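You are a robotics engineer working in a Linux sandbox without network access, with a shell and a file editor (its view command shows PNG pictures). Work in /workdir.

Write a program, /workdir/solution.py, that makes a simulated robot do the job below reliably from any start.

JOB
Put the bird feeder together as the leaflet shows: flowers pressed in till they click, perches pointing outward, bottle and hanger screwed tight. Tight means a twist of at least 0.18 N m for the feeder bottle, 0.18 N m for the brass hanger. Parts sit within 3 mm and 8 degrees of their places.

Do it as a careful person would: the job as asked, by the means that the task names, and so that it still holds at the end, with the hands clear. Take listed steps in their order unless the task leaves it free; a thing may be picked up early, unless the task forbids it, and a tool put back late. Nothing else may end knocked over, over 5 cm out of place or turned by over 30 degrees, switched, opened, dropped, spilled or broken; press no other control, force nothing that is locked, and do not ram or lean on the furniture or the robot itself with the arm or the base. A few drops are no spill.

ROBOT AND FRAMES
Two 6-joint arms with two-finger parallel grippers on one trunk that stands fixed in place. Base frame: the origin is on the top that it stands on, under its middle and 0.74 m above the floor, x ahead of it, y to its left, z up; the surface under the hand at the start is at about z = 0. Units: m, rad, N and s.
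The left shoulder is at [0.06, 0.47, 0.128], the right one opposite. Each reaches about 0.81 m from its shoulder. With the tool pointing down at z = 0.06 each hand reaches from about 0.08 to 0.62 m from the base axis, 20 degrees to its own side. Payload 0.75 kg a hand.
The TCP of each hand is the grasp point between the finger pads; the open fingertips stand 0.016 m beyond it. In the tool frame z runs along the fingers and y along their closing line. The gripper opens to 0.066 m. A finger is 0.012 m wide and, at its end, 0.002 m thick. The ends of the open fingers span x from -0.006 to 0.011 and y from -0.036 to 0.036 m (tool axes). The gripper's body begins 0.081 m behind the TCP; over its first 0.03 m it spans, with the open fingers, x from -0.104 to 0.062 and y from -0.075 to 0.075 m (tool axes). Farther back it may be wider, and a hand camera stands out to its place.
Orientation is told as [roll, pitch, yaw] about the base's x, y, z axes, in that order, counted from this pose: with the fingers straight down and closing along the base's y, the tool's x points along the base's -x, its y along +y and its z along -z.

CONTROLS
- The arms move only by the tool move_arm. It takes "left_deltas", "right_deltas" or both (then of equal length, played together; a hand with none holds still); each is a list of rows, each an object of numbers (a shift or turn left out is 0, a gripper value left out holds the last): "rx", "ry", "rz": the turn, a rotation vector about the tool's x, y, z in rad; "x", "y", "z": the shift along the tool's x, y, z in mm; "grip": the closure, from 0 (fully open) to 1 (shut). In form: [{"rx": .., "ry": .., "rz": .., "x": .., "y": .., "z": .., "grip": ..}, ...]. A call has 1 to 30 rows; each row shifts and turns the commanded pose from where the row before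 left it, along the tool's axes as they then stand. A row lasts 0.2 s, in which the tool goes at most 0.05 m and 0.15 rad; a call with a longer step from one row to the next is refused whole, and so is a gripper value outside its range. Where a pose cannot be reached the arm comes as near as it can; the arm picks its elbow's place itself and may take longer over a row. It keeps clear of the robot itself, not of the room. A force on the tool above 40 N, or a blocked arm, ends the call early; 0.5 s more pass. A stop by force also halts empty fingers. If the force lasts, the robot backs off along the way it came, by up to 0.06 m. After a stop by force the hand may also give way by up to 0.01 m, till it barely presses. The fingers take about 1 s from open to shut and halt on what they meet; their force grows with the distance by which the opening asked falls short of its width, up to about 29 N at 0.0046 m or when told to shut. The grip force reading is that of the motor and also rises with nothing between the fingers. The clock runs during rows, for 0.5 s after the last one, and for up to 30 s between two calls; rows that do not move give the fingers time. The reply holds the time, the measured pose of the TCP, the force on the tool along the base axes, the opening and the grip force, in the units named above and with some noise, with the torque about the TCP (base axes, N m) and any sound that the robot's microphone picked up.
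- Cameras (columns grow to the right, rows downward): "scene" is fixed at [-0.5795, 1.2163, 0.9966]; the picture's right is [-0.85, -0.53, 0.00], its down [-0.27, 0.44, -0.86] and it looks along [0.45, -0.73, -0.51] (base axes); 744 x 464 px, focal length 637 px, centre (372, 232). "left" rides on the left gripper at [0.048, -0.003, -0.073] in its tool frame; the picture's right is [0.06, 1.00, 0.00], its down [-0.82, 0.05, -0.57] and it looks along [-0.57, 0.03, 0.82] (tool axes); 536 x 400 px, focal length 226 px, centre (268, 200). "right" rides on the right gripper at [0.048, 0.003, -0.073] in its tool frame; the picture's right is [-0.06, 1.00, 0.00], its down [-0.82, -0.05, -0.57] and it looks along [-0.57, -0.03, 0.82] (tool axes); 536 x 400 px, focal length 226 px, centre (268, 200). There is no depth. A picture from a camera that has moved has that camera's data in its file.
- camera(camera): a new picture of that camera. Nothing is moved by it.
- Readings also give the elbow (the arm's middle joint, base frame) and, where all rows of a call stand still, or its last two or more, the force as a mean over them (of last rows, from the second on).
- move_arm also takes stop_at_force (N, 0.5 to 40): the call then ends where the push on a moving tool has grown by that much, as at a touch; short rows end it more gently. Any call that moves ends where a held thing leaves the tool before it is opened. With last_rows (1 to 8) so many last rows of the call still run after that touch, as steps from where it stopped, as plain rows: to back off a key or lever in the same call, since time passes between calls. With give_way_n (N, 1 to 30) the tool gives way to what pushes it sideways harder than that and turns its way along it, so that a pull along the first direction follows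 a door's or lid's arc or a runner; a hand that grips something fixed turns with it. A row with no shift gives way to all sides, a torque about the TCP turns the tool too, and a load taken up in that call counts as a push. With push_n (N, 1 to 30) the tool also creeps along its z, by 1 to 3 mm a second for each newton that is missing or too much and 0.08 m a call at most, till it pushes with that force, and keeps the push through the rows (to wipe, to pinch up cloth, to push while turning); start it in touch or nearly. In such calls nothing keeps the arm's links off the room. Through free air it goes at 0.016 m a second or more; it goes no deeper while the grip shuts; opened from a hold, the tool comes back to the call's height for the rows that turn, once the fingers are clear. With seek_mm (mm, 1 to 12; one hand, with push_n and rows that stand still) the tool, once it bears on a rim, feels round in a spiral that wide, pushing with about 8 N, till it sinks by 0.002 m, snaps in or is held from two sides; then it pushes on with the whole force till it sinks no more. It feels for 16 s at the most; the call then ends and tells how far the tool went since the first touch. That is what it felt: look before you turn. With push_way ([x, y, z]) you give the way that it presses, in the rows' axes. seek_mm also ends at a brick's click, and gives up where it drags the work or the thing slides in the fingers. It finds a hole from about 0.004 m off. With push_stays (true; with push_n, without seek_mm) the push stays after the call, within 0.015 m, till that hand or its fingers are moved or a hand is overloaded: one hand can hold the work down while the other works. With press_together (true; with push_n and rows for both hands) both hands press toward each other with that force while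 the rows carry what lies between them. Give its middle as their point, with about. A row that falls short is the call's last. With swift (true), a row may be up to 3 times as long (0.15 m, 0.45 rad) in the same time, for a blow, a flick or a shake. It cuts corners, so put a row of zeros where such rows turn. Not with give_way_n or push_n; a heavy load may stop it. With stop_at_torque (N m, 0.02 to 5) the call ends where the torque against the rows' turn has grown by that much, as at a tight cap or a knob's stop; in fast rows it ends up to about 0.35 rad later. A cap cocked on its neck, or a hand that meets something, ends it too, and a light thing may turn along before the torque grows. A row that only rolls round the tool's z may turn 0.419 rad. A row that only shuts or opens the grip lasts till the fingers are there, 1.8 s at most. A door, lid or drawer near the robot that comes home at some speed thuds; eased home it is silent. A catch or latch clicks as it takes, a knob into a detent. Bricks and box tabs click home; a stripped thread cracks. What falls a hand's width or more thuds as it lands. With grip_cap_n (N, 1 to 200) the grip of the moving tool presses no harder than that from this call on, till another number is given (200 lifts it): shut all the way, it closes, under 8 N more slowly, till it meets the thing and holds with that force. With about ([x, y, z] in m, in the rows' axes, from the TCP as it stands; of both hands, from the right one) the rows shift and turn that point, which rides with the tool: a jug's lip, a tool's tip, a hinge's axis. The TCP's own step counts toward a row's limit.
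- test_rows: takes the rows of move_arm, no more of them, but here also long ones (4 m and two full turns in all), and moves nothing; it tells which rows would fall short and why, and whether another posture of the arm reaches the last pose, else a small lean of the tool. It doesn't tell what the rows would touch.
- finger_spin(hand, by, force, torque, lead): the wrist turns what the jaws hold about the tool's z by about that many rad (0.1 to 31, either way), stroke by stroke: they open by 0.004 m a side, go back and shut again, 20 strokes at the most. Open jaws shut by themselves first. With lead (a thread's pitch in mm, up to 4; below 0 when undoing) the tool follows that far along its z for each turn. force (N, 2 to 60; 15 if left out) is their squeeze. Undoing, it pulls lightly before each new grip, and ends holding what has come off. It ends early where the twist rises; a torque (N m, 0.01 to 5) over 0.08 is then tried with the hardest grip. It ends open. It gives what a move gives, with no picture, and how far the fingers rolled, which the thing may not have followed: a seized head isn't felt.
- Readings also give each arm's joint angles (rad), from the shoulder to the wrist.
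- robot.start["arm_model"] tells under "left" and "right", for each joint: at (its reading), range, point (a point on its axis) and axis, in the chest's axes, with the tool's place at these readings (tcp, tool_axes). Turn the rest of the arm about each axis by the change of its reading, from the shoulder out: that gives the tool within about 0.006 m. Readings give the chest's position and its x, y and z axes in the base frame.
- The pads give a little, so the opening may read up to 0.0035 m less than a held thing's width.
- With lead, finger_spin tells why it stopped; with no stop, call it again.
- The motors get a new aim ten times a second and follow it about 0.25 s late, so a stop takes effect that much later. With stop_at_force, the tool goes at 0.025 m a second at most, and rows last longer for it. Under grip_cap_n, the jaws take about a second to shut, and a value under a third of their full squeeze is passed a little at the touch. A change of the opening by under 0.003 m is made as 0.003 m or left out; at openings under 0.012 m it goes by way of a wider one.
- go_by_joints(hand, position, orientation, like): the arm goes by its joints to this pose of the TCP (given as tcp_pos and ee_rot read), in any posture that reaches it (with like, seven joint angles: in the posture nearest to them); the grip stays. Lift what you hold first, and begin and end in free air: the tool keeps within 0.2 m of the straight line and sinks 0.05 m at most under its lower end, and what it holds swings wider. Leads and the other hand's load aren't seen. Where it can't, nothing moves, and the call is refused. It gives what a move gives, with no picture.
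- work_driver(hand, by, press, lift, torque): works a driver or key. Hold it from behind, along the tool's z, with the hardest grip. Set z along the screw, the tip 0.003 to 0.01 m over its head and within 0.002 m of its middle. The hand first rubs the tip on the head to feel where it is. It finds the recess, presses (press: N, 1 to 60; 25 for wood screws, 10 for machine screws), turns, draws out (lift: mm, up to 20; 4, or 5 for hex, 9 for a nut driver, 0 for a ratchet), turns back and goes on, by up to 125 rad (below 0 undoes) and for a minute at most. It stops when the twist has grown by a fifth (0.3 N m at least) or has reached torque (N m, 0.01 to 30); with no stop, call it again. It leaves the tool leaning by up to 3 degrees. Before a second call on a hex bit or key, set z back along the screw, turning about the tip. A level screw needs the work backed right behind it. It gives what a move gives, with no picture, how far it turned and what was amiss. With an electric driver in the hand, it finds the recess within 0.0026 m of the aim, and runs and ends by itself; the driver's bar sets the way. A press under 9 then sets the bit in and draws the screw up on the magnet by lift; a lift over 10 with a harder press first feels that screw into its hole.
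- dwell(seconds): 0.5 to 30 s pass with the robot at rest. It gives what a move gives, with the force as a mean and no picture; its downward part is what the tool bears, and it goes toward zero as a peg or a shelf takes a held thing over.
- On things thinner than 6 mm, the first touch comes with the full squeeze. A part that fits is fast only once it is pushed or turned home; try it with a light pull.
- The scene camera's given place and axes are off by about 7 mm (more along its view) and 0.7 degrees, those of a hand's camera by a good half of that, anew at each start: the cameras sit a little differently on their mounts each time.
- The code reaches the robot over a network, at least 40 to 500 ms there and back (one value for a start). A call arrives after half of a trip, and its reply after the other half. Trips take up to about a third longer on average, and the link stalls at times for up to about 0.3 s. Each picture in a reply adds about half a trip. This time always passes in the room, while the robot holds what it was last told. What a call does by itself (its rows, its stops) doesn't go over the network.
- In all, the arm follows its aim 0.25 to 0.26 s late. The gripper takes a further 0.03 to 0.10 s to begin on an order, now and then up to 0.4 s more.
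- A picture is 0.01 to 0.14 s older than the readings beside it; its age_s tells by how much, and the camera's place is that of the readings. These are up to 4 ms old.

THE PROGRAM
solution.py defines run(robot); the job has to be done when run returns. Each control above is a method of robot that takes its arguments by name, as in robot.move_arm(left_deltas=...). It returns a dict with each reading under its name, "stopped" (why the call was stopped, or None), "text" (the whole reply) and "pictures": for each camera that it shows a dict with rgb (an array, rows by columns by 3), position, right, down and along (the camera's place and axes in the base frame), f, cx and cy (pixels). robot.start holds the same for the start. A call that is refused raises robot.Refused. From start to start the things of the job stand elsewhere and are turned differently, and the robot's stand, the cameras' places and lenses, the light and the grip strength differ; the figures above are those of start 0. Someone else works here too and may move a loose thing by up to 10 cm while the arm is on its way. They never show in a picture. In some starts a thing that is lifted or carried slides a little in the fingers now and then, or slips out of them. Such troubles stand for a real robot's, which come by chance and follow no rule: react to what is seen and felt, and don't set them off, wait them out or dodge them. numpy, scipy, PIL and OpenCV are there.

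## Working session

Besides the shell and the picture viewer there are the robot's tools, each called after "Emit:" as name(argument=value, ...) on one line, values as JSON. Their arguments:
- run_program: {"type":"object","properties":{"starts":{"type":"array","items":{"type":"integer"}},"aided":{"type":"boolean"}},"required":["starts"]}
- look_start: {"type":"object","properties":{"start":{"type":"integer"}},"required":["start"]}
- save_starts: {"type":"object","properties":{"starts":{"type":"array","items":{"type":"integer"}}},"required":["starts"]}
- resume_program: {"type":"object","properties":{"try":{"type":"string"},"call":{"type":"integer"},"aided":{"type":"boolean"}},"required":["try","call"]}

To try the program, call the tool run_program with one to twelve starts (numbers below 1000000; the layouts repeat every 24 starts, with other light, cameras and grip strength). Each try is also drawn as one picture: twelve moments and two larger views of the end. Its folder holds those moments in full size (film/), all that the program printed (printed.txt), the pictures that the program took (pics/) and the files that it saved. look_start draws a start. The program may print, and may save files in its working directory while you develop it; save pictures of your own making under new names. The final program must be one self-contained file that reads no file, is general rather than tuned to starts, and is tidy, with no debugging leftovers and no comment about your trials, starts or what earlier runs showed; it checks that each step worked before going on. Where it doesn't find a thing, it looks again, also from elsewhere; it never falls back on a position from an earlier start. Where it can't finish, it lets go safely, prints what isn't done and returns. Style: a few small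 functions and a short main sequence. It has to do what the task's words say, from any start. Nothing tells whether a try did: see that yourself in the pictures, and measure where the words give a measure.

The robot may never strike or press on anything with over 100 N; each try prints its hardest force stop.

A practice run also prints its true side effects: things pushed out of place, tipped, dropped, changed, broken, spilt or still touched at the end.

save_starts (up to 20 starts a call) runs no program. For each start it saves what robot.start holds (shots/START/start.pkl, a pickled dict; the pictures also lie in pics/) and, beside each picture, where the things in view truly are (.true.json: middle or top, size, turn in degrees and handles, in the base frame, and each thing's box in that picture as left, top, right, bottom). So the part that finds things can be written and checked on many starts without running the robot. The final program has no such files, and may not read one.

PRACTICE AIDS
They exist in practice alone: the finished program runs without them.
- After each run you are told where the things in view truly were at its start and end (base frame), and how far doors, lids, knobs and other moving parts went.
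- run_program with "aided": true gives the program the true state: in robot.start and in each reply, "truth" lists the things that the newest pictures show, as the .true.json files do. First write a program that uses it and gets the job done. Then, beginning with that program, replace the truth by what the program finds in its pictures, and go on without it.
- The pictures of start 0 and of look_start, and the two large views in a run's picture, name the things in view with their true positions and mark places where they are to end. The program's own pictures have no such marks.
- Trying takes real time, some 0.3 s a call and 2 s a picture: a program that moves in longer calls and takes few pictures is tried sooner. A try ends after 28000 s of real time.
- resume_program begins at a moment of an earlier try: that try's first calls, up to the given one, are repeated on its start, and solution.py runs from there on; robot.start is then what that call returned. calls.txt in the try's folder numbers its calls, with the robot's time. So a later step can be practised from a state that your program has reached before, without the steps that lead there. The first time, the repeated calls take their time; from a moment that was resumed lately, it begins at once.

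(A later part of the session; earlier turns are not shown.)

```bash
cd /workdir && grep -v "stroke\|regrip\|tighten" runs/025_start68/out.txt | cut -c1-200 | sed -n 1,330p
```

```text
#59 site [230. -50.   0.] ['flower']
#61 plan flower [ 290.85 -111.54   12.65] 0 right tilts 15 15 0 [ 235.   -215.01    0.  ]
#69 pick flower right miss [-0.79  0.34  0.35] q 0.59 open 0.0264 28.0
#69 close 0 0
#72 held flower [-0.25  0.71  1.89] [-0.21  5.56 -0.28] q 0.57 38 45 open 0.0264
#74 put [ 1.05  0.25 -1.  ] [1.1, 1.2, -0.8]
#76 site [230. -50.   0.] []
#80 plan dish [481.03  -3.15  21.79] 0 right tilts 45 45 5 [230. -50.   0.]
#86 pick dish right miss [-0.15  0.3  -0.93] q 0.76 open 0.0313 28.0
#86 close 0 0
#90 held dish [0.26 0.6  0.22] [-0.11  0.46  0.28] q 0.74 436 436 open 0.0313
#92 put [-2.12  0.61 -0.72] [1.3, -1.1, -0.7]
#94 site [230. -50.   0.] []
#97 CHECKPOINT flower0 97
#99 plan flower [301.34  78.39  12.67] 0 left tilts 15 15 3 [255.82  -7.94  25.88]
#108 pick flower left miss [-1.28  0.39  0.63] q 0.57 open 0.0264 28.4
#108 close 0 0
#112 held flower [ 0.27 -0.36  0.72] [0.04 0.08 0.  ] q 0.55 49 53 open 0.0264
#112 dish [ 0.34 -0.69  0.83] [ 0.22 -0.11 -0.04] 0.83 270
#115 lined [-0.21  0.12 -0.96]
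#125 lower [-1.3  -0.7   3.49] [-0.8, 3.6, 16.6] 0
#126    TEXT move_arm heard: snap
#126 bear 16 [ 0.38 -0.17 -1.13] [-2.2, 0.3, 11.2]
#130 in place flower [-0.02  0.08  0.84] [-0.08 -0.   -0.45] 0.59 55 colour 0.93 dish 0.82
#130 CHECKPOINT flower1 130
#133 plan flower [ 237.35 -212.04   12.8 ] 0 right tilts 15 15 1 [207.95 -93.88  27.04]
#140 pick flower right miss [-1.31 -0.42 -1.07] q 0.57 open 0.0264 27.7
#140 close 0 0
#143 held flower [0.45 0.6  0.59] [-0.15  5.11 -0.25] q 0.55 38 44 open 0.0264
#143 dish [-0.3   1.24 -1.02] [-0.07  0.19  0.18] 0.74 225
#145 lined [-0.27  0.52 -0.52]
#155    TEXT move_arm heard: snap
#155 lower [ 0.55  0.02 -0.14] [2.4, 4.9, 18.5] 0
#159 in place flower [-0.12  0.04  0.74] [-0.07  0.45  0.01] 0.59 50 colour 0.93 dish 0.73
#159 CHECKPOINT flower2 159
#164 plan flower [183.04 198.44  12.76] 0 left tilts 15 15 0 [188.21 -26.75  25.71]
#171 pick flower left miss [-0.9   0.02 -1.34] q 0.6 open 0.0264 28.1
#171 close 0 0
#175 held flower [ 0.06 -0.4   0.72] [-0.01  0.01 -0.09] q 0.6 53 58 open 0.0264
#175 dish [ 0.55 -1.29  0.48] [-0.46 -0.17 -0.22] 0.73 246
#177 lined [ 0.38 -0.36  0.58]
#183 lower [-0.53 -0.48  5.91] [0.6, -2.4, 11.9] 0
#184 bear 16 [ 2.83 -0.34  2.56] [2.5, -6.2, 16.4]
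#185 bear 24 [ 4.19 -0.16  1.44] [3.3, -15.3, 24.7]
#186 bear 30 [ 9.91  0.46 -2.7 ] [7.4, -20.3, 30.7]
#190 held flower [-0.02  0.21  3.04] [-0.02  0.    0.04] q 0.26 23 22 open 0.0264
#190 dish [-0.77  1.21  0.1 ] [ 0.02 -0.04  0.75] 0.72 249
#190 SETBACK the flower could not be lined up
#193 held flower [ 0.33 -0.11  4.22] [-0.02 -0.01  0.38] q 0.26 23 26 open 0.0264
#195 put [ 0.47 -0.74 -2.44] [-1.4, 2.0, -1.9]
#206 plan flower [175.41 209.85   9.6 ] 57 left tilts 42 15 0 [188.04 -28.32  25.95]
#212 pick flower left miss [-1.54 -0.13 -0.59] q 0.65 open 0.0264 27.7
#212 close 0 0
#215 held flower [ 0.78 -0.63  0.04] [-0.24  2.6  -0.11] q 0.64 52 58 open 0.0264
#215 dish [ 0.62 -0.69  0.47] [0.01 0.08 0.04] 0.69 362
#220 lined [-0.12  0.27  1.32]
#226 lower [1.52 0.25 7.99] [1.0, -0.5, 14.5] 0
#229 lower [ 3.34 -0.76  5.84] [0.6, -2.1, 11.8] 0.004
#230 bear 16 [ 1.17 -0.7   3.17] [0.9, -5.0, 14.5]
#231    TEXT move_arm heard: snap
#231 bear 24 [-0.93 -0.62 -1.1 ] [4.6, -17.1, 23.9]
#235 in place flower [-0.64 -0.07  0.55] [-0.35  0.01  0.24] 0.64 57 colour 0.91 dish 0.72
#235 CHECKPOINT flower3 235
#242 plan flower [423.79 186.84   9.71] 57 left tilts 12 45 None [460. 235.   0.]
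#248 pick flower left miss [-0.53  0.86  0.07] q 0.59 open 0.0264 28.4
#248 close 42 42
#252 held flower [ 0.02 -0.26  1.09] [0.   0.03 0.11] q 0.69 51 51 open 0.0264
#254 put [-0.16 -0.77 -0.95] [-2.6, 1.9, -0.2]
#260 plan flower [460.4  233.96  12.72] 0 left tilts 15 15 0 [275.9  -75.28  26.39]
#266 pick flower left miss [-0.92  0.08  0.62] q 0.6 open 0.0264 28.6
#266 close 0 0
#270 held flower [ 0.28 -0.43  0.69] [-0.   -0.03 -0.08] q 0.54 48 49 open 0.0264
#270 dish [-0.14 -0.1   0.55] [ 0.12 -0.56 -0.09] 0.73 328
#275 lined [ 0.35 -0.53 -0.47]
#284 lower [-1.33 -0.5   3.34] [3.2, -4.6, 16.1] 0
#285    TEXT move_arm heard: snap
#285 bear 16 [-0.22  0.15 -0.97] [-1.8, 1.9, 12.5]
#289 in place flower [0.08 0.07 0.81] [-0.07  0.07  0.23] 0.61 56 colour 0.93 dish 0.72
#289 CHECKPOINT perch0 289
#294 plan perch [ 351.45 -295.87   18.44] 0 right tilts 15 15 2 [303.43 -91.93  10.66]
#301 pick perch right miss [-1.56 -0.48 -0.33] q 0.6 open 0.0148 28.2
#301 close 17 0
#305 held perch [-2.7   0.41  4.33] [-0.21 -3.51  0.27] q 0.88 64 80 open 0.0148
#305 dish [-0.49  0.82 -0.56] [0.03 0.3  0.11] 0.72 239
#307 lined [0.33 0.08 0.05]
#316 lower [0.97 1.58 4.97] [0.9, -1.5, 10.4] 0
#318 held perch [-0.25 -0.02  0.29] [-0.01 -0.06 -0.02] q 0.86 78 80 open 0.0148
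#318 over [1.07 1.42 4.6 ] [ 0.58 -0.12  0.08]
#321 held perch [ 0.07  0.04 -0.01] [-0.01 -0.04  0.11] q 0.91 83 84 open 0.0148
#321 dish [-0.03 -0.1   0.08] [-0.12 -0.03  0.1 ] 0.74 266
#324 lined [ 0.33 -0.42  0.03]
#334 lower [1.97 1.53 3.77] [5.7, 1.7, 14.0] 0
#336 held perch [-0.26  0.05  0.26] [-0.01 -0.06  0.14] q 0.86 79 80 open 0.0148
#336 over [ 2.41 -0.01  3.03] [ 0.64 -0.01 -2.14]
#339 in place perch [-0.36 -0.16 -1.89] [ 0.13  1.35 -0.46] 0.77 85 colour 0.85 dish 0.74
#339 CHECKPOINT perch1 339
#345 plan perch [ 154.07 -335.31    7.76] 26 right tilts 4 30 1 [ 195.7  -126.85   10.71]
#353 pick perch right miss [-1.34  0.02 -0.14] q 0.61 open 0.0148 28.5
#353 close 0 0
#356 held perch [ 0.88  0.58 -0.13] [-0.07  0.31  0.3 ] q 0.91 148 152 open 0.0148
#356 dish [ 0.58 -0.32 -1.17] [-0.07  0.04  0.1 ] 0.64 92
#358 lined [-0.39  0.35  1.37]
#361 lower [-1.32  0.27 14.47] [2.4, 3.5, 9.0] 0
#364 lower [ 0.9   1.71 13.53] [-2.5, -6.1, 11.4] 0.004
#367 lower [ 2.97  0.22 11.91] [0.5, 0.2, 13.3] 0.006
#370 held perch [-0.04 -0.01  0.13] [-0.04  0.1   0.1 ] q 0.91 147 148 open 0.0148
#370 dish [1.75 0.85 0.  ] [-0.03  0.15  1.51] 0.63 104
#372 lined [ 0.03 -0.16  0.17]
#376 lower [-0.26  0.35 12.97] [0.4, -0.9, 9.2] 0
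#379 lower [ 1.55  0.96 11.31] [5.5, 11.6, 17.4] 0.004
#382 lower [ 4.16  0.54 11.27] [0.8, 2.2, 16.1] 0.006
#385 held perch [-0.04 -0.01 -0.01] [-0.02  0.11  0.05] q 0.91 147 149 open 0.0148
#385 dish [1.93 2.74 0.55] [-0.02 -0.09  1.61] 0.64 100
#390 lined [ 0.48 -0.03  0.18]
#397 lower [ 1.24  0.25 10.25] [5.0, 10.9, 19.3] 0
#400 lower [ 0.82  0.38 10.43] [-0.7, 0.3, 12.3] 0.004
#403 lower [ 3.39  0.44 10.48] [5.8, 10.9, 16.6] 0.006
#406 held perch [-0.07 -0.01  0.15] [-0.    0.07  0.05] q 0.92 148 149 open 0.0148
#406 dish [ 1.76  2.34 -0.24] [ 0.03 -0.04  1.11] 0.64 97
#407 lined [-0.29 -0.02 -1.05]
#412 lower [ 0.13  0.91 11.35] [1.7, 3.7, 13.7] 0
#415 lower [ 0.9   1.16 10.37] [0.7, 1.0, 12.2] 0.004
#418 lower [ 2.8   1.63 10.43] [2.8, 7.0, 17.0] 0.006
#421 held perch [-0.05 -0.01  0.06] [-0.01  0.06  0.02] q 0.93 149 150 open 0.0148
#421 dish [1.08 1.71 0.21] [0.11 0.04 1.56] 0.63 101
#430 lined [ 1.05 -0.02  0.12]
#435 lower [ 1.09  0.09 10.65] [-0.1, 2.0, 11.1] 0
#438 lower [ 1.65  0.74 10.04] [1.4, 5.6, 15.3] 0.004
#441 lower [ 3.65  1.2  10.39] [-1.0, -1.2, 13.0] 0.006
#442 SETBACK the perch does not go down to its seat
#444 held perch [ 0.01 -0.02 -0.08] [-0.01  0.01  0.14] q 0.86 139 139 open 0.0148
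#446 put [-2.61  1.41 -1.38] [0.6, 3.5, 2.6]
#480 plan perch [181.42  94.28   8.32] 26 left tilts 26 0 2 [249.66  14.95  10.14]
#490 pick perch left miss [-0.37  0.8  -1.01] q 0.64 open 0.0148 28.3
#490 close 0 0
#495 held perch [ 0.31 -0.28  0.39] [-0.11 -0.3   0.59] q 0.66 66 71 open 0.0148
#495 dish [ 0.22 -0.84  0.89] [-0.    0.04 -0.14] 0.69 162
#497 lined [-0.34  0.24 -0.24]
#506 lower [-0.55 -0.04 -0.65] [1.6, -2.9, 9.8] 0
#508 held perch [ 0.23  0.19 -0.1 ] [-0.05 -0.24  0.44] q 0.61 61 63 open 0.0148
#508 over [-0.53 -0.19  0.84] [-0.23 -0.6  -0.59]
#511 in place perch [-0.53 -0.16 -0.11] [ 0.32 -0.63 -0.06] 0.72 92 colour 0.75 dish 0.67
#511 CHECKPOINT perch2 511
#516 plan perch [ 228.71 -291.4     6.36] 25 right tilts 10 15 0 [145.96 -31.47  10.97]
#524 pick perch right miss [ 0.23  0.27 -0.6 ] q 0.71 open 0.0148 28.2
#524 close 0 0
#528 held perch [-0.03  0.33 -0.31] [-0.02 -0.1   0.61] q 0.51 38 39 open 0.0148
#528 dish [-0.5   0.99 -0.42] [-0.16  0.37  0.31] 0.56 87
#530 lined [-0.25 -0.6   0.31]
#536 lower [-0.19 -1.36  9.72] [0.6, -3.5, 10.1] 0
#539 lower [ 0.94 -0.78  0.8 ] [1.7, 1.5, 6.5] 0.004
#541 held perch [-0.35  0.03  0.75] [ 0.12 -1.24 -0.22] q 0.47 30 35 open 0.0148
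#541 over [ 1.82 -0.45  1.64] [-0.2  -0.98  0.86]
#544 in place perch [-0.03 -0.08 -0.28] [-0.05  2.22 -0.95] 0.55 61 colour 0.53 dish 0.64
#544 CHECKPOINT perch3 544
#550 plan perch [ 155.63 -332.5     6.2 ] 25 right tilts 5 30 0 [ 191.08 -135.66   10.16]
#556 pick perch right miss [-0.77 -0.67 -0.21] q 0.62 open 0.0148 28.3
#556 close 0 0
#559 held perch [ 0.85  0.41 -0.92] [0.   0.28 0.54] q 0.92 149 150 open 0.0148
#559 dish [ 0.15 -0.25  0.1 ] [ 0.23 -0.16  0.24] 0.64 93
#564 lined [-0.2   0.24 -0.15]
#570 lower [-0.41  0.62 10.75] [4.2, 10.8, 17.5] 0
#573 lower [0.73 1.07 9.65] [3.4, 6.6, 15.9] 0.004
#576 lower [2.48 1.18 9.29] [-1.6, -4.1, 14.2] 0.006
#579 held perch [-0.01 -0.   -0.01] [-0.    0.07 -0.06] q 0.92 149 148 open 0.0148
#579 dish [ 0.98  0.83 -0.58] [-0.26  0.04  1.45] 0.66 102
#581 lined [-0.44 -0.09 -0.22]
#586 lower [ 0.49  0.47 11.09] [1.3, 3.1, 12.6] 0
#589 lower [ 0.89  0.56 10.2 ] [3.4, 10.9, 18.3] 0.004
#592 lower [ 2.86  0.88 10.15] [2.3, 5.7, 16.2] 0.006
#595 held perch [-0.04  0.    0.13] [ 0.01  0.04 -0.  ] q 0.93 150 149 open 0.0148
#595 dish [0.94 2.   0.32] [ 0.23 -0.03  1.09] 0.64 91
#597 lined [-0.65  0.29 -0.27]
#603 lower [0.64 0.39 9.72] [-0.9, -2.4, 12.1] 0
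#606 lower [1.08 0.48 9.31] [1.9, 3.3, 14.9] 0.004
#609 lower [ 4.18 -0.3   9.35] [0.9, 0.7, 14.9] 0.006
#612 held perch [-0.09 -0.02  0.12] [0.   0.07 0.04] q 0.93 149 149 open 0.0148
#612 dish [ 1.33  2.66 -0.05] [-0.12  0.04  0.65] 0.69 113
#613 lined [-0.49  0.03  0.49]
#619 lower [-1.28  0.21 12.27] [1.4, 5.1, 17.0] 0
#622 lower [ 0.64  0.21 10.53] [0.2, 1.1, 14.8] 0.004
#625 lower [2.9  0.54 9.47] [2.7, 5.6, 15.8] 0.006
#628 held perch [-0.01  0.03  0.04] [ 0.02  0.02 -0.07] q 0.93 148 148 open 0.0148
#628 dish [ 0.32  1.52 -0.08] [0.07 0.1  0.  ] 0.65 108
#633 lined [0.21 0.5  1.33]
#639 lower [ 0.03  0.14 11.74] [1.3, -1.1, 11.9] 0
#642 lower [1.65 0.82 9.97] [-1.2, -2.3, 13.2] 0.004
#645 lower [4.19 0.72 9.82] [0.8, 2.0, 12.5] 0.006
#646 SETBACK the perch does not go down to its seat
#648 held perch [-1.6  -0.07  4.84] [ 0.02 -0.49  0.12] q 0.77 120 131 open 0.0148
#650 put [-1.28  0.79 -0.34] [-4.3, -6.6, 2.3]
#660 plan perch [ 156.44 -331.82    5.59] 25 right tilts 20 19 None [ 218.03 -295.2     1.49]
#667 pick perch right miss [-0.9  -0.67 -1.5 ] q 0.73 open 0.0148 28.0
#667 close 0 0
#670 held perch [ 0.54  0.46 -0.17] [0.03 0.31 0.15] q 0.77 113 114 open 0.0148
#672 put [ 0.75  2.07 -0.97] [-1.5, 2.7, -0.3]
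#679 plan perch [ 235.58 -302.52    7.68] 26 right tilts 26 0 0 [ 189.78 -144.84   10.03]
#688 pick perch right miss [ 1.47 -0.63  0.26] q 0.64 open 0.0148 28.3
#688 close 0 0
#692 held perch [ 0.85  0.63 -0.47] [-0.02  0.    0.45] q 0.85 156 156 open 0.0148
#692 dish [0.45 0.36 0.26] [0.31 0.05 0.12] 0.58 116
#694 lined [ 0.48 -0.28  0.47]
#704 lower [-0.39 -0.43  0.65] [2.3, 2.6, 5.7] 0
#706 held perch [ 0.05 -0.04 -0.46] [ 0.   -0.05  0.1 ] q 0.81 149 148 open 0.0148
#706 over [-0.62 -0.3   1.58] [ 0.11 -0.51  0.41]
#709 in place perch [-0.63 -0.02 -0.68] [ 0.23  0.2  -0.08] 0.68 112 colour 0.85 dish 0.59
#713 in place perch [ 0.03  0.32 -1.2 ] [-0.13  1.23  0.04] 0.63 67 colour 0.63 dish 0.73
#713 in place perch [-0.03  0.16 -1.52] [-0.12  1.    0.88] 0.6 49 colour 0.57 dish 0.73
#713 in place perch [-0.19 -0.05 -1.24] [-0.67  0.51 -1.87] 0.61 44 colour 0.66 dish 0.73
#713 in place perch [-0.15 -0.14  0.53] [ 0.06 -0.1   0.26] 0.27 9 colour 0.66 dish 0.73
#715 in place perch [-0.29 -0.25 -1.97] [ 0.18 -0.08  0.  ] 0.75 79 colour 0.81 dish 0.73
#715 CHECKPOINT seal0 715
#719 plan seal [425.61 181.37   6.22] 0 left tilts 0 0 0 [212.7  -67.68  24.08]
#725 pick seal left miss [-1.29  0.24 -0.08] q 0.81 open 0.0473 7.5
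#725 close 0 0
#728 held seal [ 0.55 -0.45  0.51] [-0.07  0.05 -0.29] q 0.81 214 214 open 0.0473
#728 dish [ 0.53 -1.23  0.9 ] [-0.29 -0.06 -0.08] 0.66 299
#737 lined [-0.75 -0.53  0.42]
#749 lower [-1.27 -0.33  0.32] [0.8, -2.5, 7.7] 0
#751 held seal [ 0.02 -0.03  0.12] [-0.07 -0.33  1.49] q 0.58 154 149 open 0.0473
#751 over [-0.75 -0.71  5.18] [-0.45 -0.26 -1.48]
#754 in place seal [-0.34 -0.39  0.47] [ 0.38 -1.55 -1.65] 0.51 113 colour 0.69 dish 0.69
#754 CHECKPOINT bottle0 754
#758 plan bottle [461.79 316.36  28.2 ] 90 left tilts 40 50 None [ 115. -215.    0.]
#764 pick bottle left miss [-0.92 -0.87 -0.23] q 0.64 open 0.0568 28.3
#764 close 0 0
#767 held bottle [-0.83 -0.65  0.26] [0.03 0.27 0.24] q 0.67 271 270 open 0.0568
#769 put [-1.48 -0.77 -0.17] [5.3, -14.8, 2.3]
#774 plan bottle [ 115.77 -216.92   76.81] 1 right tilts 1 0 0 [212.28 -66.69  39.57]
#780 pick bottle right miss [-2.15 -0.19 -0.03] q 0.73 open 0.0568 27.4
#780 close 0 0
#783 held bottle [1.6  0.47 5.65] [-0.    0.41 -0.68] q 0.54 174 180 open 0.056
#783 dish [-0.77  0.93 -0.17] [ 0.   -0.11  0.09] 0.73 200
#785 lined [0.95 0.05 0.94]
#789 lower [0.61 0.58 8.41] [3.2, 7.1, 13.2] 0
#790 borne [210.55 -70.04 157.34] q5 -2.796 F [2.8, 4.1, 18.5] twist 0.027 open 0.056 26.0 brace [1.8, 0.3, 0.6]
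#792 first turn [212.45 -70.71 154.36] q5 2.795 F [-0.2, -0.6, 9.6] twist 0.064 open 0.056 26.2 brace [1.6, 0.9, 0.1]
#793 held bottle [ 0.18  0.01 -0.14] [ 0.12  0.93 -2.22] q 0.57 186 194 open 0.056
#793 over [-0.94 -0.94  5.95] [-0.48  0.65 41.99]
#797 in place bottle [ 0.71 -0.15 -0.63] [-0.15 -0.32  1.09] 0.48 115 colour 0.97 dish 0.6
#799 dish [-0.02 -0.35 -0.07] [ 0.    0.   -0.08] 0.6 296
#811 dish [-0.18  0.43 -0.3 ] [-0.05 -0.06  0.12] 0.6 381
#824 dish [-0.24  0.86 -0.09] [ 0.01 -0.01  0.3 ] 0.6 395
#838 in place perch [-0.3  -0.28 -2.15] [0.07 0.87 0.69] 0.69 59 colour 0.79 dish 0.62
#838 in place perch [-0.11  0.07 -1.01] [-0.56  0.25  0.02] 0.35 12 colour 0.38 dish 0.61
#841 in place perch [ 0.22  0.25 -3.17] [-0.2   0.68  0.06] 0.76 76 colour 0.82 dish 0.53
#841 in place perch [-0.18  0.48 -0.84] [-0.17  0.03  1.68] 0.51 6 colour 0.3 dish 0.61
#843 in place perch [ 0.02  0.42 -1.01] [-0.78  0.49  1.01] 0.84 89 colour 0.8 dish 0.62
#843 in place perch [ 0.21 -0.02 -1.36] [-0.01  1.06  1.35] 0.73 66 colour 0.69 dish 0.62
#843 CHECKPOINT moat0 843
#845 plan moat [288.7  484.64  10.49] 0 left tilts 30 30 0 [212.67 -67.95 159.  ]
#851 pick moat left miss [-0.59 -0.2  -1.22] q 0.96 open 0.0528 13.7
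#851 close 0 0
#855 held moat [ 0.14 -0.38  0.55] [ 0.03 -0.07  0.18] q 0.68 217 219 open 0.0528
#855 SETBACK the dish is not where it was
#858 held moat [-0.03 -0.07 -0.16] [-0.02 -0.04  0.25] q 0.83 266 266 open 0.0528
#860 put [ 1.6  -0.25  0.09] [-8.9, 0.3, 0.2]
#869 plan moat [290.65 484.23  10.42] 0 left tilts 30 30 0 [212.63 -68.02 158.12]
#875 pick moat left miss [-1.05  0.13 -1.35] q 0.94 open 0.0528 13.2
#875 close 0 0
#879 held moat [ 0.2  -0.43  0.3 ] [-0.02 -0.19  0.3 ] q 0.72 236 239 open 0.0528
#879 SETBACK the dish is not where it was
#882 held moat [-0.09 -0.02 -0.19] [-0.05 -0.11  0.02] q 0.82 265 266 open 0.0528
#884 put [ 1.56  0.18 -0.01] [-2.0, 0.6, 3.9]
#890 plan moat [292.5  484.67  10.04] 1 left tilts 30 30 0 [212.62 -67.32 158.42]
#896 pick moat left miss [-1.   -0.56 -0.47] q 0.96 open 0.0531 13.5
#896 close 0 0
#899 held moat [ 0.17 -0.45 -0.05] [ 0.06 -0.14  0.44] q 0.71 230 231 open 0.0531
#899 SETBACK the dish is not where it was
#901 held moat [-0.12 -0.04 -0.12] [ 0.02 -0.07  0.02] q 0.8 258 258 open 0.0531
#903 put [ 1.73 -0.2   0.14] [3.6, 0.3, 6.2]
#911 plan moat [294.69 485.51  10.29] 0 left tilts 15 15 0 [212.54 -67.76 158.86]
#919 pick moat left miss [ 1.32  0.67 -1.02] q 0.94 open 0.0528 12.9
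#919 close 0 0
#923 held moat [ 0.57 -0.43  0.1 ] [ 0.96  6.69 -0.36] q 0.9 103 256 open 0.0528
#923 dish [ 0.27 -0.23 -0.22] [-0.02  0.15 -0.23] 0.59 128
#928 lined [-0.06 -0.32  0.69]
#947 lower [ 0.73 -0.49 -0.03] [2.9, -14.2, 10.6] 0
#949 held moat [-0.14 -0.   -0.1 ] [-0.05  0.22  0.55] q 0.79 226 228 open 0.0525
#949 over [1.7  0.15 0.25] [ 0.09  0.57 -0.81]
#952 in place moat [ 0.28  0.   -0.16] [-0.06 -0.55 -0.14] 0.85 227 colour 0.91 dish 0.69
#952 CHECKPOINT hanger0 952
#955 plan hanger [ 345.57 -418.18    8.43] 108 right tilts 33 47 None [ 349.46 -430.46    6.14]
#963 pick hanger right miss [-0.36 -0.77 -1.18] q 0.6 open 0.0249 28.2
#963 close 0 0
#967 held hanger [ 1.15  0.44 -1.13] [0.   0.07 0.89] q 0.67 136 138 open 0.0249
#969 put [-0.86  0.43 -1.85] [-4.2, 0.5, -0.5]
#974 plan hanger [ 352.6  -431.25   22.08] 1 right tilts 1 0 5 [212.06 -68.03 184.11]
#982 pick hanger right miss [-0.14  0.37 -0.89] q 0.56 open 0.0249 28.0
#982 close 0 0
#986 held hanger [ 0.24  0.31 -1.07] [-0.33  0.05 -3.22] q 0.64 71 72 open 0.0249
#986 dish [-1.36  0.63 -0.8 ] [-0.1   0.27 -0.11] 0.76 317
#987 lined [-0.21  0.55 -0.85]
#994 lower [-0.95  0.48  3.6 ] [5.4, 13.5, 16.4] 0
#995 borne [212.33 -68.95 200.94] q5 -2.743 F [-2.6, -4.4, 8.4] twist 0.014 open 0.0249 28.3 brace [0.2, -0.1, 0.7]
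#997 first turn [213.15 -69.56 199.27] q5 2.791 F [2.8, 8.6, 18.1] twist 0.064 open 0.0249 28.5 brace [0.2, -0.2, 0.3]
#998 held hanger [-0.31  0.12  0.05] [-0.18 -0.31 -0.49] q 0.55 59 65 open 0.0249
#998 over [0.08 0.32 1.87] [ 0.58 -0.15 43.33]
#1002 in place hanger [-0.15  0.06 -1.32] [-0.15 -1.08 -3.66] 0.57 64 colour 0.85 dish 0.66
#1005 dish [-0.35 -0.05  0.02] [-0.03  0.03 -0.15] 0.65 294
#1017 dish [-0.24  0.75  0.01] [ 0.09 -0.   -0.29] 0.61 283
#1029 dish [0.11 0.26 0.15] [-0.01 -0.05 -0.01] 0.59 276
#1041 dish [-0.14  0.68 -0.17] [-0.01  0.02 -0.09] 0.61 287
#1055 in place perch [-0.18 -0.23 -1.  ] [0.44 0.7  1.01] 0.58 48 colour 0.79 dish 0.56
#1055 in place perch [ 0.12 -0.16 -0.02] [0.07 0.03 0.15] 0.03 0 colour 0.04 dish 0.56
#1059 in place perch [ 0.33 -0.44 -3.52] [ 0.34  0.79 -0.11] 0.77 77 colour 0.81 dish 0.54
#1059 in place perch [-0. -0. -0.] [-0.  0. -0.] 0.0 0 colour 0 dish 0.55
#1061 in place perch [-0.67  0.13 -0.99] [-0.38 -0.38  1.09] 0.76 83 colour 0.79 dish 0.6
#1061 in place perch [ 0.1  -0.3  -0.41] [-0.06  0.87  0.69] 0.73 62 colour 0.72 dish 0.55
```

```bash
cd /workdir && grep -v "stroke\|regrip\|tighten\|close " runs/025_start46/out.txt | cut -c1-150 | awk '/CHECKPOINT perch0/{f=1} /CHECKPOINT seal0/{f=0} f' | grep -v "held"; cat dev/show.py | head -40
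```

```text
#194 CHECKPOINT perch0 194
#200 plan perch [ 451.57 -148.89    7.33] 26 right tilts 41 15 1 [289.4  -29.68  10.56]
#210 pick perch right miss [-0.81 -0.16  0.45] q 0.71 open 0.0147 33.2
#214 dish [0.08 0.15 0.42] [ 1.16  1.21 -0.46] 0.5 155
#216 lined [-0.37  0.13 -0.95]
#225 lower [-0.42  1.26  4.94] [1.2, -1.8, 15.0] 0
#227 over [0.69 1.72 4.81] [ 0.12 -0.18  0.36]
#230 dish [-0.23  0.31  0.  ] [-0.59 -0.92  0.41] 0.59 210
#231 lined [ 0.54 -0.55 -0.23]
#240 lower [0.3  0.1  4.39] [1.9, 0.9, 14.6] 0
#242 over [1.66 1.4  3.56] [-0.57  0.44  0.68]
#245 in place perch [ 0.39  0.49 -4.66] [-0.56  2.16  0.6 ] 0.72 82 colour 0.85 dish 0.56
#248 in place perch [ 0.1   2.03 -4.33] [-1.37  1.18  3.12] 0.52 53 colour 0.77 dish 0.63
#250 in place perch [ 0.09 -0.12 -1.97] [ 0.15  0.48 -0.16] 0.59 60 colour 0.91 dish 0.66
#250 CHECKPOINT perch1 250
#255 plan perch [147.45  99.78   8.04] 25 left tilts 25 0 0 [210.1   52.49  10.46]
#261 pick perch left miss [ 0.38  1.89 -0.35] q 0.71 open 0.0147 33.5
#264 dish [ 0.03 -0.1   0.78] [0.15 0.02 0.  ] 0.71 170
#265 lined [-0.28  0.32  0.08]
#275 lower [-0.68  0.84  0.59] [0.6, -2.3, 11.5] 0
#277 over [-0.97  0.43  1.17] [-0.48 -0.31 -0.05]
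#280 in place perch [-0.54  0.22  0.23] [0.   0.58 0.09] 0.7 89 colour 0.78 dish 0.67
#280 CHECKPOINT perch2 280
#286 plan perch [65.6  88.4   7.74] 25 left tilts 5 30 1 [291.32 132.36  10.84]
#293 pick perch left miss [0.4  0.42 0.11] q 0.75 open 0.0147 33.0
#297 dish [-0.14  0.86  0.11] [ 0.03  0.02 -0.12] 0.62 86
#298 lined [ 0.02  0.58 -0.1 ]
#306 lower [0.06 0.13 8.17] [0.6, -2.7, 15.2] 0
#309 lower [-0.28 -0.24  7.84] [1.1, -3.0, 13.9] 0.004
#312 lower [-1.14 -1.4   7.39] [1.4, -3.5, 13.7] 0.006
#314 over [-0.31 -0.62  7.96] [-0.64  0.79 -0.02]
#317 dish [ 0.08  0.11 -0.09] [-0.16  0.01 -0.22] 0.61 89
#320 lined [-0.44 -0.24 -1.43]
#328 lower [-0.02  0.13  8.25] [2.0, -6.1, 18.1] 0
#331 lower [-0.26 -0.35  8.02] [3.1, -9.0, 16.0] 0.004
#334 lower [-1.13 -2.12  7.97] [1.5, -3.5, 13.6] 0.006
#336 over [ 0.09 -0.73  8.32] [-0.63  0.31 -0.05]
#339 dish [ 0.26 -0.28 -0.19] [-0.21  0.03 -0.3 ] 0.62 87
#340 lined [-0.36  0.1  -0.68]
#347 lower [ 0.44 -0.27  7.68] [4.4, -10.4, 14.5] 0
#350 lower [ 0.37 -0.73  7.57] [1.8, -7.5, 15.2] 0.004
#353 lower [-0.72 -2.46  7.52] [1.3, -2.2, 12.1] 0.006
#355 over [ 0.14 -0.41  7.88] [-1.06  0.77  0.69]
#358 dish [-0.28  0.23 -0.11] [-0.05  0.03 -0.15] 0.61 89
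#361 lined [-0.25 -0.26  0.25]
#368 lower [0.08 0.35 9.04] [1.3, -1.8, 12.4] 0
#371 lower [ 0.14 -0.08  8.23] [-3.3, 3.0, 12.7] 0.004
#374 lower [-0.39 -1.8   7.78] [-1.2, 2.0, 13.0] 0.006
#376 over [ 0.36 -0.34  8.64] [-1.1   0.06  0.92]
#379 dish [ 0.06 -0.13 -0.16] [-0.21  0.06 -0.21] 0.62 93
#380 lined [-0.4  -0.3  -0.11]
#385 lower [-1.41 -1.02 11.28] [0.8, -4.9, 11.9] 0
#388 lower [ 0.02 -1.02  8.39] [1.4, -7.3, 14.3] 0.004
#391 lower [-1.06 -3.46  8.03] [2.3, -7.0, 14.3] 0.006
#393 over [ 0.11 -0.28  7.96] [-0.75  0.36  0.74]
#394 SETBACK the perch does not go down to its seat
#399 put [1.58 1.68 1.06] [0.4, -4.2, 2.3]
#410 plan perch [65.37 85.52  7.67] 25 left tilts 5 30 0 [377.98  40.3   11.21]
#418 pick perch left miss [ 0.82  0.13 -0.34] q 0.7 open 0.0147 32.9
#422 dish [-0.37  0.36 -0.  ] [0.21 0.14 0.23] 0.62 96
#426 lined [-0.07 -0.64  0.29]
#433 lower [ 0.22 -1.17  9.48] [-1.0, -0.6, 9.5] 0
#436 lower [ 2.02 -3.59  8.65] [-1.2, 0.4, 10.5] 0.004
#439 lower [ 6.83 -7.06  9.63] [-2.4, 1.4, 10.8] 0.006
#442 dish [-5.77 -0.79 -0.94] [ 0.01 -0.32 -5.91] 0.6 99
#445 lined [-0.1   0.05 -1.04]
#453 lower [ 0.8  -0.14  8.45] [-1.3, -0.4, 14.0] 0
#456 lower [ 3.25 -2.33  8.63] [-0.9, -3.7, 12.4] 0.004
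#459 lower [ 7.35 -6.43  9.22] [0.8, -4.8, 13.2] 0.006
#462 dish [-4.82  1.3   0.32] [-0.   0.2 -2.4] 0.54 80
#463 lined [-0.56 -0.02 -0.48]
#471 lower [1.37 0.39 5.47] [0.2, -2.8, 11.1] 0
#473 over [ 1.13 -0.11  5.18] [0.23 0.25 0.2 ]
#476 dish [ 0.26 -0.45 -0.46] [ 0.08  0.07 -0.29] 0.55 82
#477 lined [-0.18 -0.38 -1.2 ]
#486 lower [ 1.06 -0.32  6.71] [-1.0, -1.2, 11.7] 0
#489 lower [ 2.81 -2.12  6.44] [-3.8, 3.5, 9.4] 0.004
#492 lower [ 7.19 -5.6   7.72] [-1.8, -2.9, 10.8] 0.006
#494 over [2.19 0.51 7.96] [-0.64 -2.34  1.9 ]
#497 dish [-0.51  0.21  0.16] [0.04 0.26 0.33] 0.56 84
#498 lined [-0.56  0.21 -0.24]
#507 lower [ 1.05 -0.13  6.76] [2.1, -5.3, 12.5] 0
#510 lower [ 3.28 -2.26  6.99] [-3.4, 2.4, 10.7] 0.004
#513 lower [ 7.64 -4.95  7.8 ] [-2.2, 0.9, 11.3] 0.006
#515 over [1.93 0.79 8.41] [-0.19 -2.78  2.82]
#516 SETBACK the perch does not go down to its seat
#522 put [ 1.41  0.8  -0.45] [-1.0, -6.0, -0.2]
#528 site [290.  50.   0.] []
#531 plan dish [320.17  39.83  21.92] 0 left tilts 15 15 9 [290.  50.   0.]
#539 pick dish left miss [ 0.59  0.2  -0.15] q 0.43 open 0.0314 33.2
#544 put [ 0.46  0.   -0.06] [-0.6, 1.3, -0.1]
#546 site [290.  50.   0.] []
#553 plan perch [65.88 83.26  7.18] 24 left tilts 6 30 1 [209.79  50.05  11.1 ]
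#561 pick perch left miss [ 0.33 -0.53 -0.48] q 0.74 open 0.0147 33.2
#564 dish [ 0.34  0.67 -0.38] [ 0.12 -0.11 -0.24] 0.65 100
#567 lined [-0.59 -0.64  0.81]
#573 lower [-0.56 -0.35 10.17] [2.6, -1.6, 11.0] 0
#576 lower [0.96 0.44 9.11] [-0.7, 4.2, 12.5] 0.004
#579 lower [1.32 3.46 8.82] [5.0, -3.7, 14.6] 0.006
#581 over [ 0.54 -0.53  9.09] [-0.17  0.06 -1.  ]
#584 dish [ 0.06  0.1  -0.44] [-0.05  0.09 -0.28] 0.65 96
#589 lined [ 0.23 -0.28  0.42]
#594 lower [ 0.13 -0.31 10.05] [1.6, -2.9, 8.9] 0
#597 lower [1.55 0.42 9.42] [0.7, 1.6, 11.4] 0.004
#600 lower [2.43 2.52 9.13] [-6.8, 11.6, 9.2] 0.006
#603 dish [ 1.77 -1.89  0.27] [ 0.01 -0.02  0.21] 0.61 92
#605 lined [-0.03 -0.19 -0.81]
#612 lower [0.75 0.35 9.39] [0.2, 3.0, 13.2] 0
#615 lower [0.51 0.74 9.08] [-1.5, 5.1, 11.5] 0.004
#618 lower [1.35 3.48 8.57] [5.7, -5.9, 16.5] 0.006
#620 over [ 0.46 -0.41  8.9 ] [-0.07  0.31 -0.5 ]
#623 dish [ 0.5   0.47 -0.32] [ 0.08  0.03 -0.21] 0.61 86
#624 lined [-0.11 -0.25 -0.13]
#629 lower [-0.42  1.21 11.55] [2.6, -2.8, 10.9] 0
#632 lower [ 1.68  2.04 10.4 ] [4.1, -1.0, 14.3] 0.004
#635 lower [ 2.97  4.38 10.14] [1.6, -1.6, 12.7] 0.006
#638 dish [ 2.21 -1.95  0.01] [-0.06  0.09  1.1 ] 0.6 94
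#644 lined [-0.41 -0.67  0.46]
#651 lower [-0.21 -0.72  9.85] [0.2, 1.1, 11.9] 0
#654 lower [ 0.8  -0.4   9.16] [4.5, -4.5, 14.1] 0.004
#657 lower [1.77 2.01 9.15] [-2.2, 5.0, 11.3] 0.006
#658 SETBACK the perch does not go down to its seat
#662 put [0.38 0.72 0.87] [0.7, -3.5, 4.2]
#694 plan perch [64.99 81.66  6.87] 25 left tilts 5 4 None [80.4  85.    1.49]
#701 pick perch left miss [ 0.14 -1.23 -0.98] q 0.74 open 0.0147 33.4
#707 put [ 0.47 -0.92  0.42] [-0.9, 5.6, 0.0]
#714 plan perch [100.76  83.66   7.63] 26 left tilts 26 0 1 [204.17  34.36  10.81]
#720 pick perch left miss [-0.19 -1.45 -1.46] q 0.72 open 0.0147 33.0
#724 dish [0.15 0.35 0.28] [-0.07 -0.12  0.16] 0.69 159
#732 lined [ 0.55 -0.38  0.13]
#741 lower [ 0.21 -0.17  0.96] [1.6, -1.4, 6.5] 0
#743 over [-0.61 -0.25  1.03] [-0.93 -0.42 -0.48]
#746 in place perch [-0.61  0.33  0.36] [-0.22  0.92 -0.53] 0.68 87 colour 0.77 dish 0.68
#746 CHECKPOINT perch3 746
#753 plan perch [ 251.41 -238.27   14.36] 91 right tilts 51 20 None [ 100.  -244.6    7.7]
#760 pick perch right miss [ 0.37  1.52 -0.98] q 0.82 open 0.0046 32.7
#766 put [-0.72 -0.1   3.07] [-1.3, 3.8, 1.8]
#774 plan perch [  99.96 -227.35   22.2 ] 91 left tilts 46 45 0 [279.52 120.05  11.14]
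#781 pick perch left miss [ 0.09  0.75 -0.8 ] q 0.66 open 0.0149 33.0
#785 dish [ 0.4  -0.32 -0.3 ] [ 0.05 -0.28 -0.07] 0.61 231
#787 lined [ 0.29 -0.42  0.11]
#793 lower [-1.39 -1.   11.02] [-2.3, 1.4, 10.4] 0
#797 lower [-0.19 -2.15  0.48] [1.0, -0.5, 7.7] 0.004
#799 over [-0.45 -0.22  0.55] [-0.78 -0.44  1.92]
#802 in place perch [-0.48 -0.25  1.18] [-0.35  0.01  1.81] 0.68 92 colour 0.89 dish 0.7
#805 in place perch [-0.24  0.44 -0.79] [-0.28  0.44  0.35] 0.57 36 colour 0.62 dish 0.77
#805 in place perch [-0.16  0.4  -0.46] [-0.72  0.28 -0.53] 0.46 44 colour 0.79 dish 0.77
#805 in place perch [ 0.    0.46 -0.49] [0.14 1.74 0.14] 0.68 68 colour 0.76 dish 0.77
#805 in place perch [-0.12  0.57 -0.73] [-0.34  0.03  1.25] 0.68 52 colour 0.65 dish 0.77
# show.py run calls... [r=radius] [c=x,y] [s=scale] [n=cols] [f=0]
from lib import *; from sol import *
a=[int(x) for x in sys.argv[2:] if '=' not in x]; o=dict(x.split('=') for x in sys.argv[2:] if '=' in x)
r=int(o.get('r',0)); c=eval(o.get('c','(268,185)')); s=float(o.get('s',1 if not r else 250/r)); ims=[]
run=os.path.basename(glob.glob(f'/workdir/runs/{sys.argv[1]}*')[0])
st,L=pickle.load(open(f'/workdir/runs/{run}/rec.pkl','rb')); fp=f'/workdir/runs/{run}/fits.pkl'; base,F=pickle.load(open(fp,'rb')) if os.path.exists(fp) else (0,[])
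cams=[i+1+base for i,x in enumerate(L) if x[0]=='camera']; a=[max(k for k in cams if k<=n) for n in a]
for n in a:
    _,k,d=L[n-1-base]; D=unpack(d)['pictures'][k['camera']]; im=D['rgb']
    p=Picture.__new__(Picture); p.f=D['f']; p.middle=np.array([D['cx'],D['cy']])-.5; p.view=p.eye=np.eye(4); p.size=im.shape[:2]
    im=crop(im,c,r,s,.75) if r else cv2.resize(im,None,fx=s,fy=s); off=np.array(c)-r if r else 0; done=[]
    for _,name,T,q,su in sorted([f for f in F if f[0]==n and o.get('f')!='0'],key=lambda f:-f[3]*f[4]):
        kind=getattr(S,name.upper()); ce=apply(T,kind.centre)
        if any(k2 is kind and norm(ce-c2)<kind.radius for k2,c2 in done): continue
        done.append((kind,ce))
        for col,P,N in p.expected_edges(kind,T.astype(float)):
            for u in (p.project(P,T)[0]-off)*s:
                if abs(u).max()<1e4: cv2.circle(im,(int(round(u[0])),int(round(u[1]))),1 if s>1.5 else 0,(0,255,255),-1)
    ims.append(im)
grid(ims,min(int(o.get('n',3)),len(ims)),'/workdir/v.png',a)
```

```bash
cd /workdir/dev && python show.py 025_start68 855 879 923 190 370 318 n=3 s=1.1
```

```text
(no output)
```

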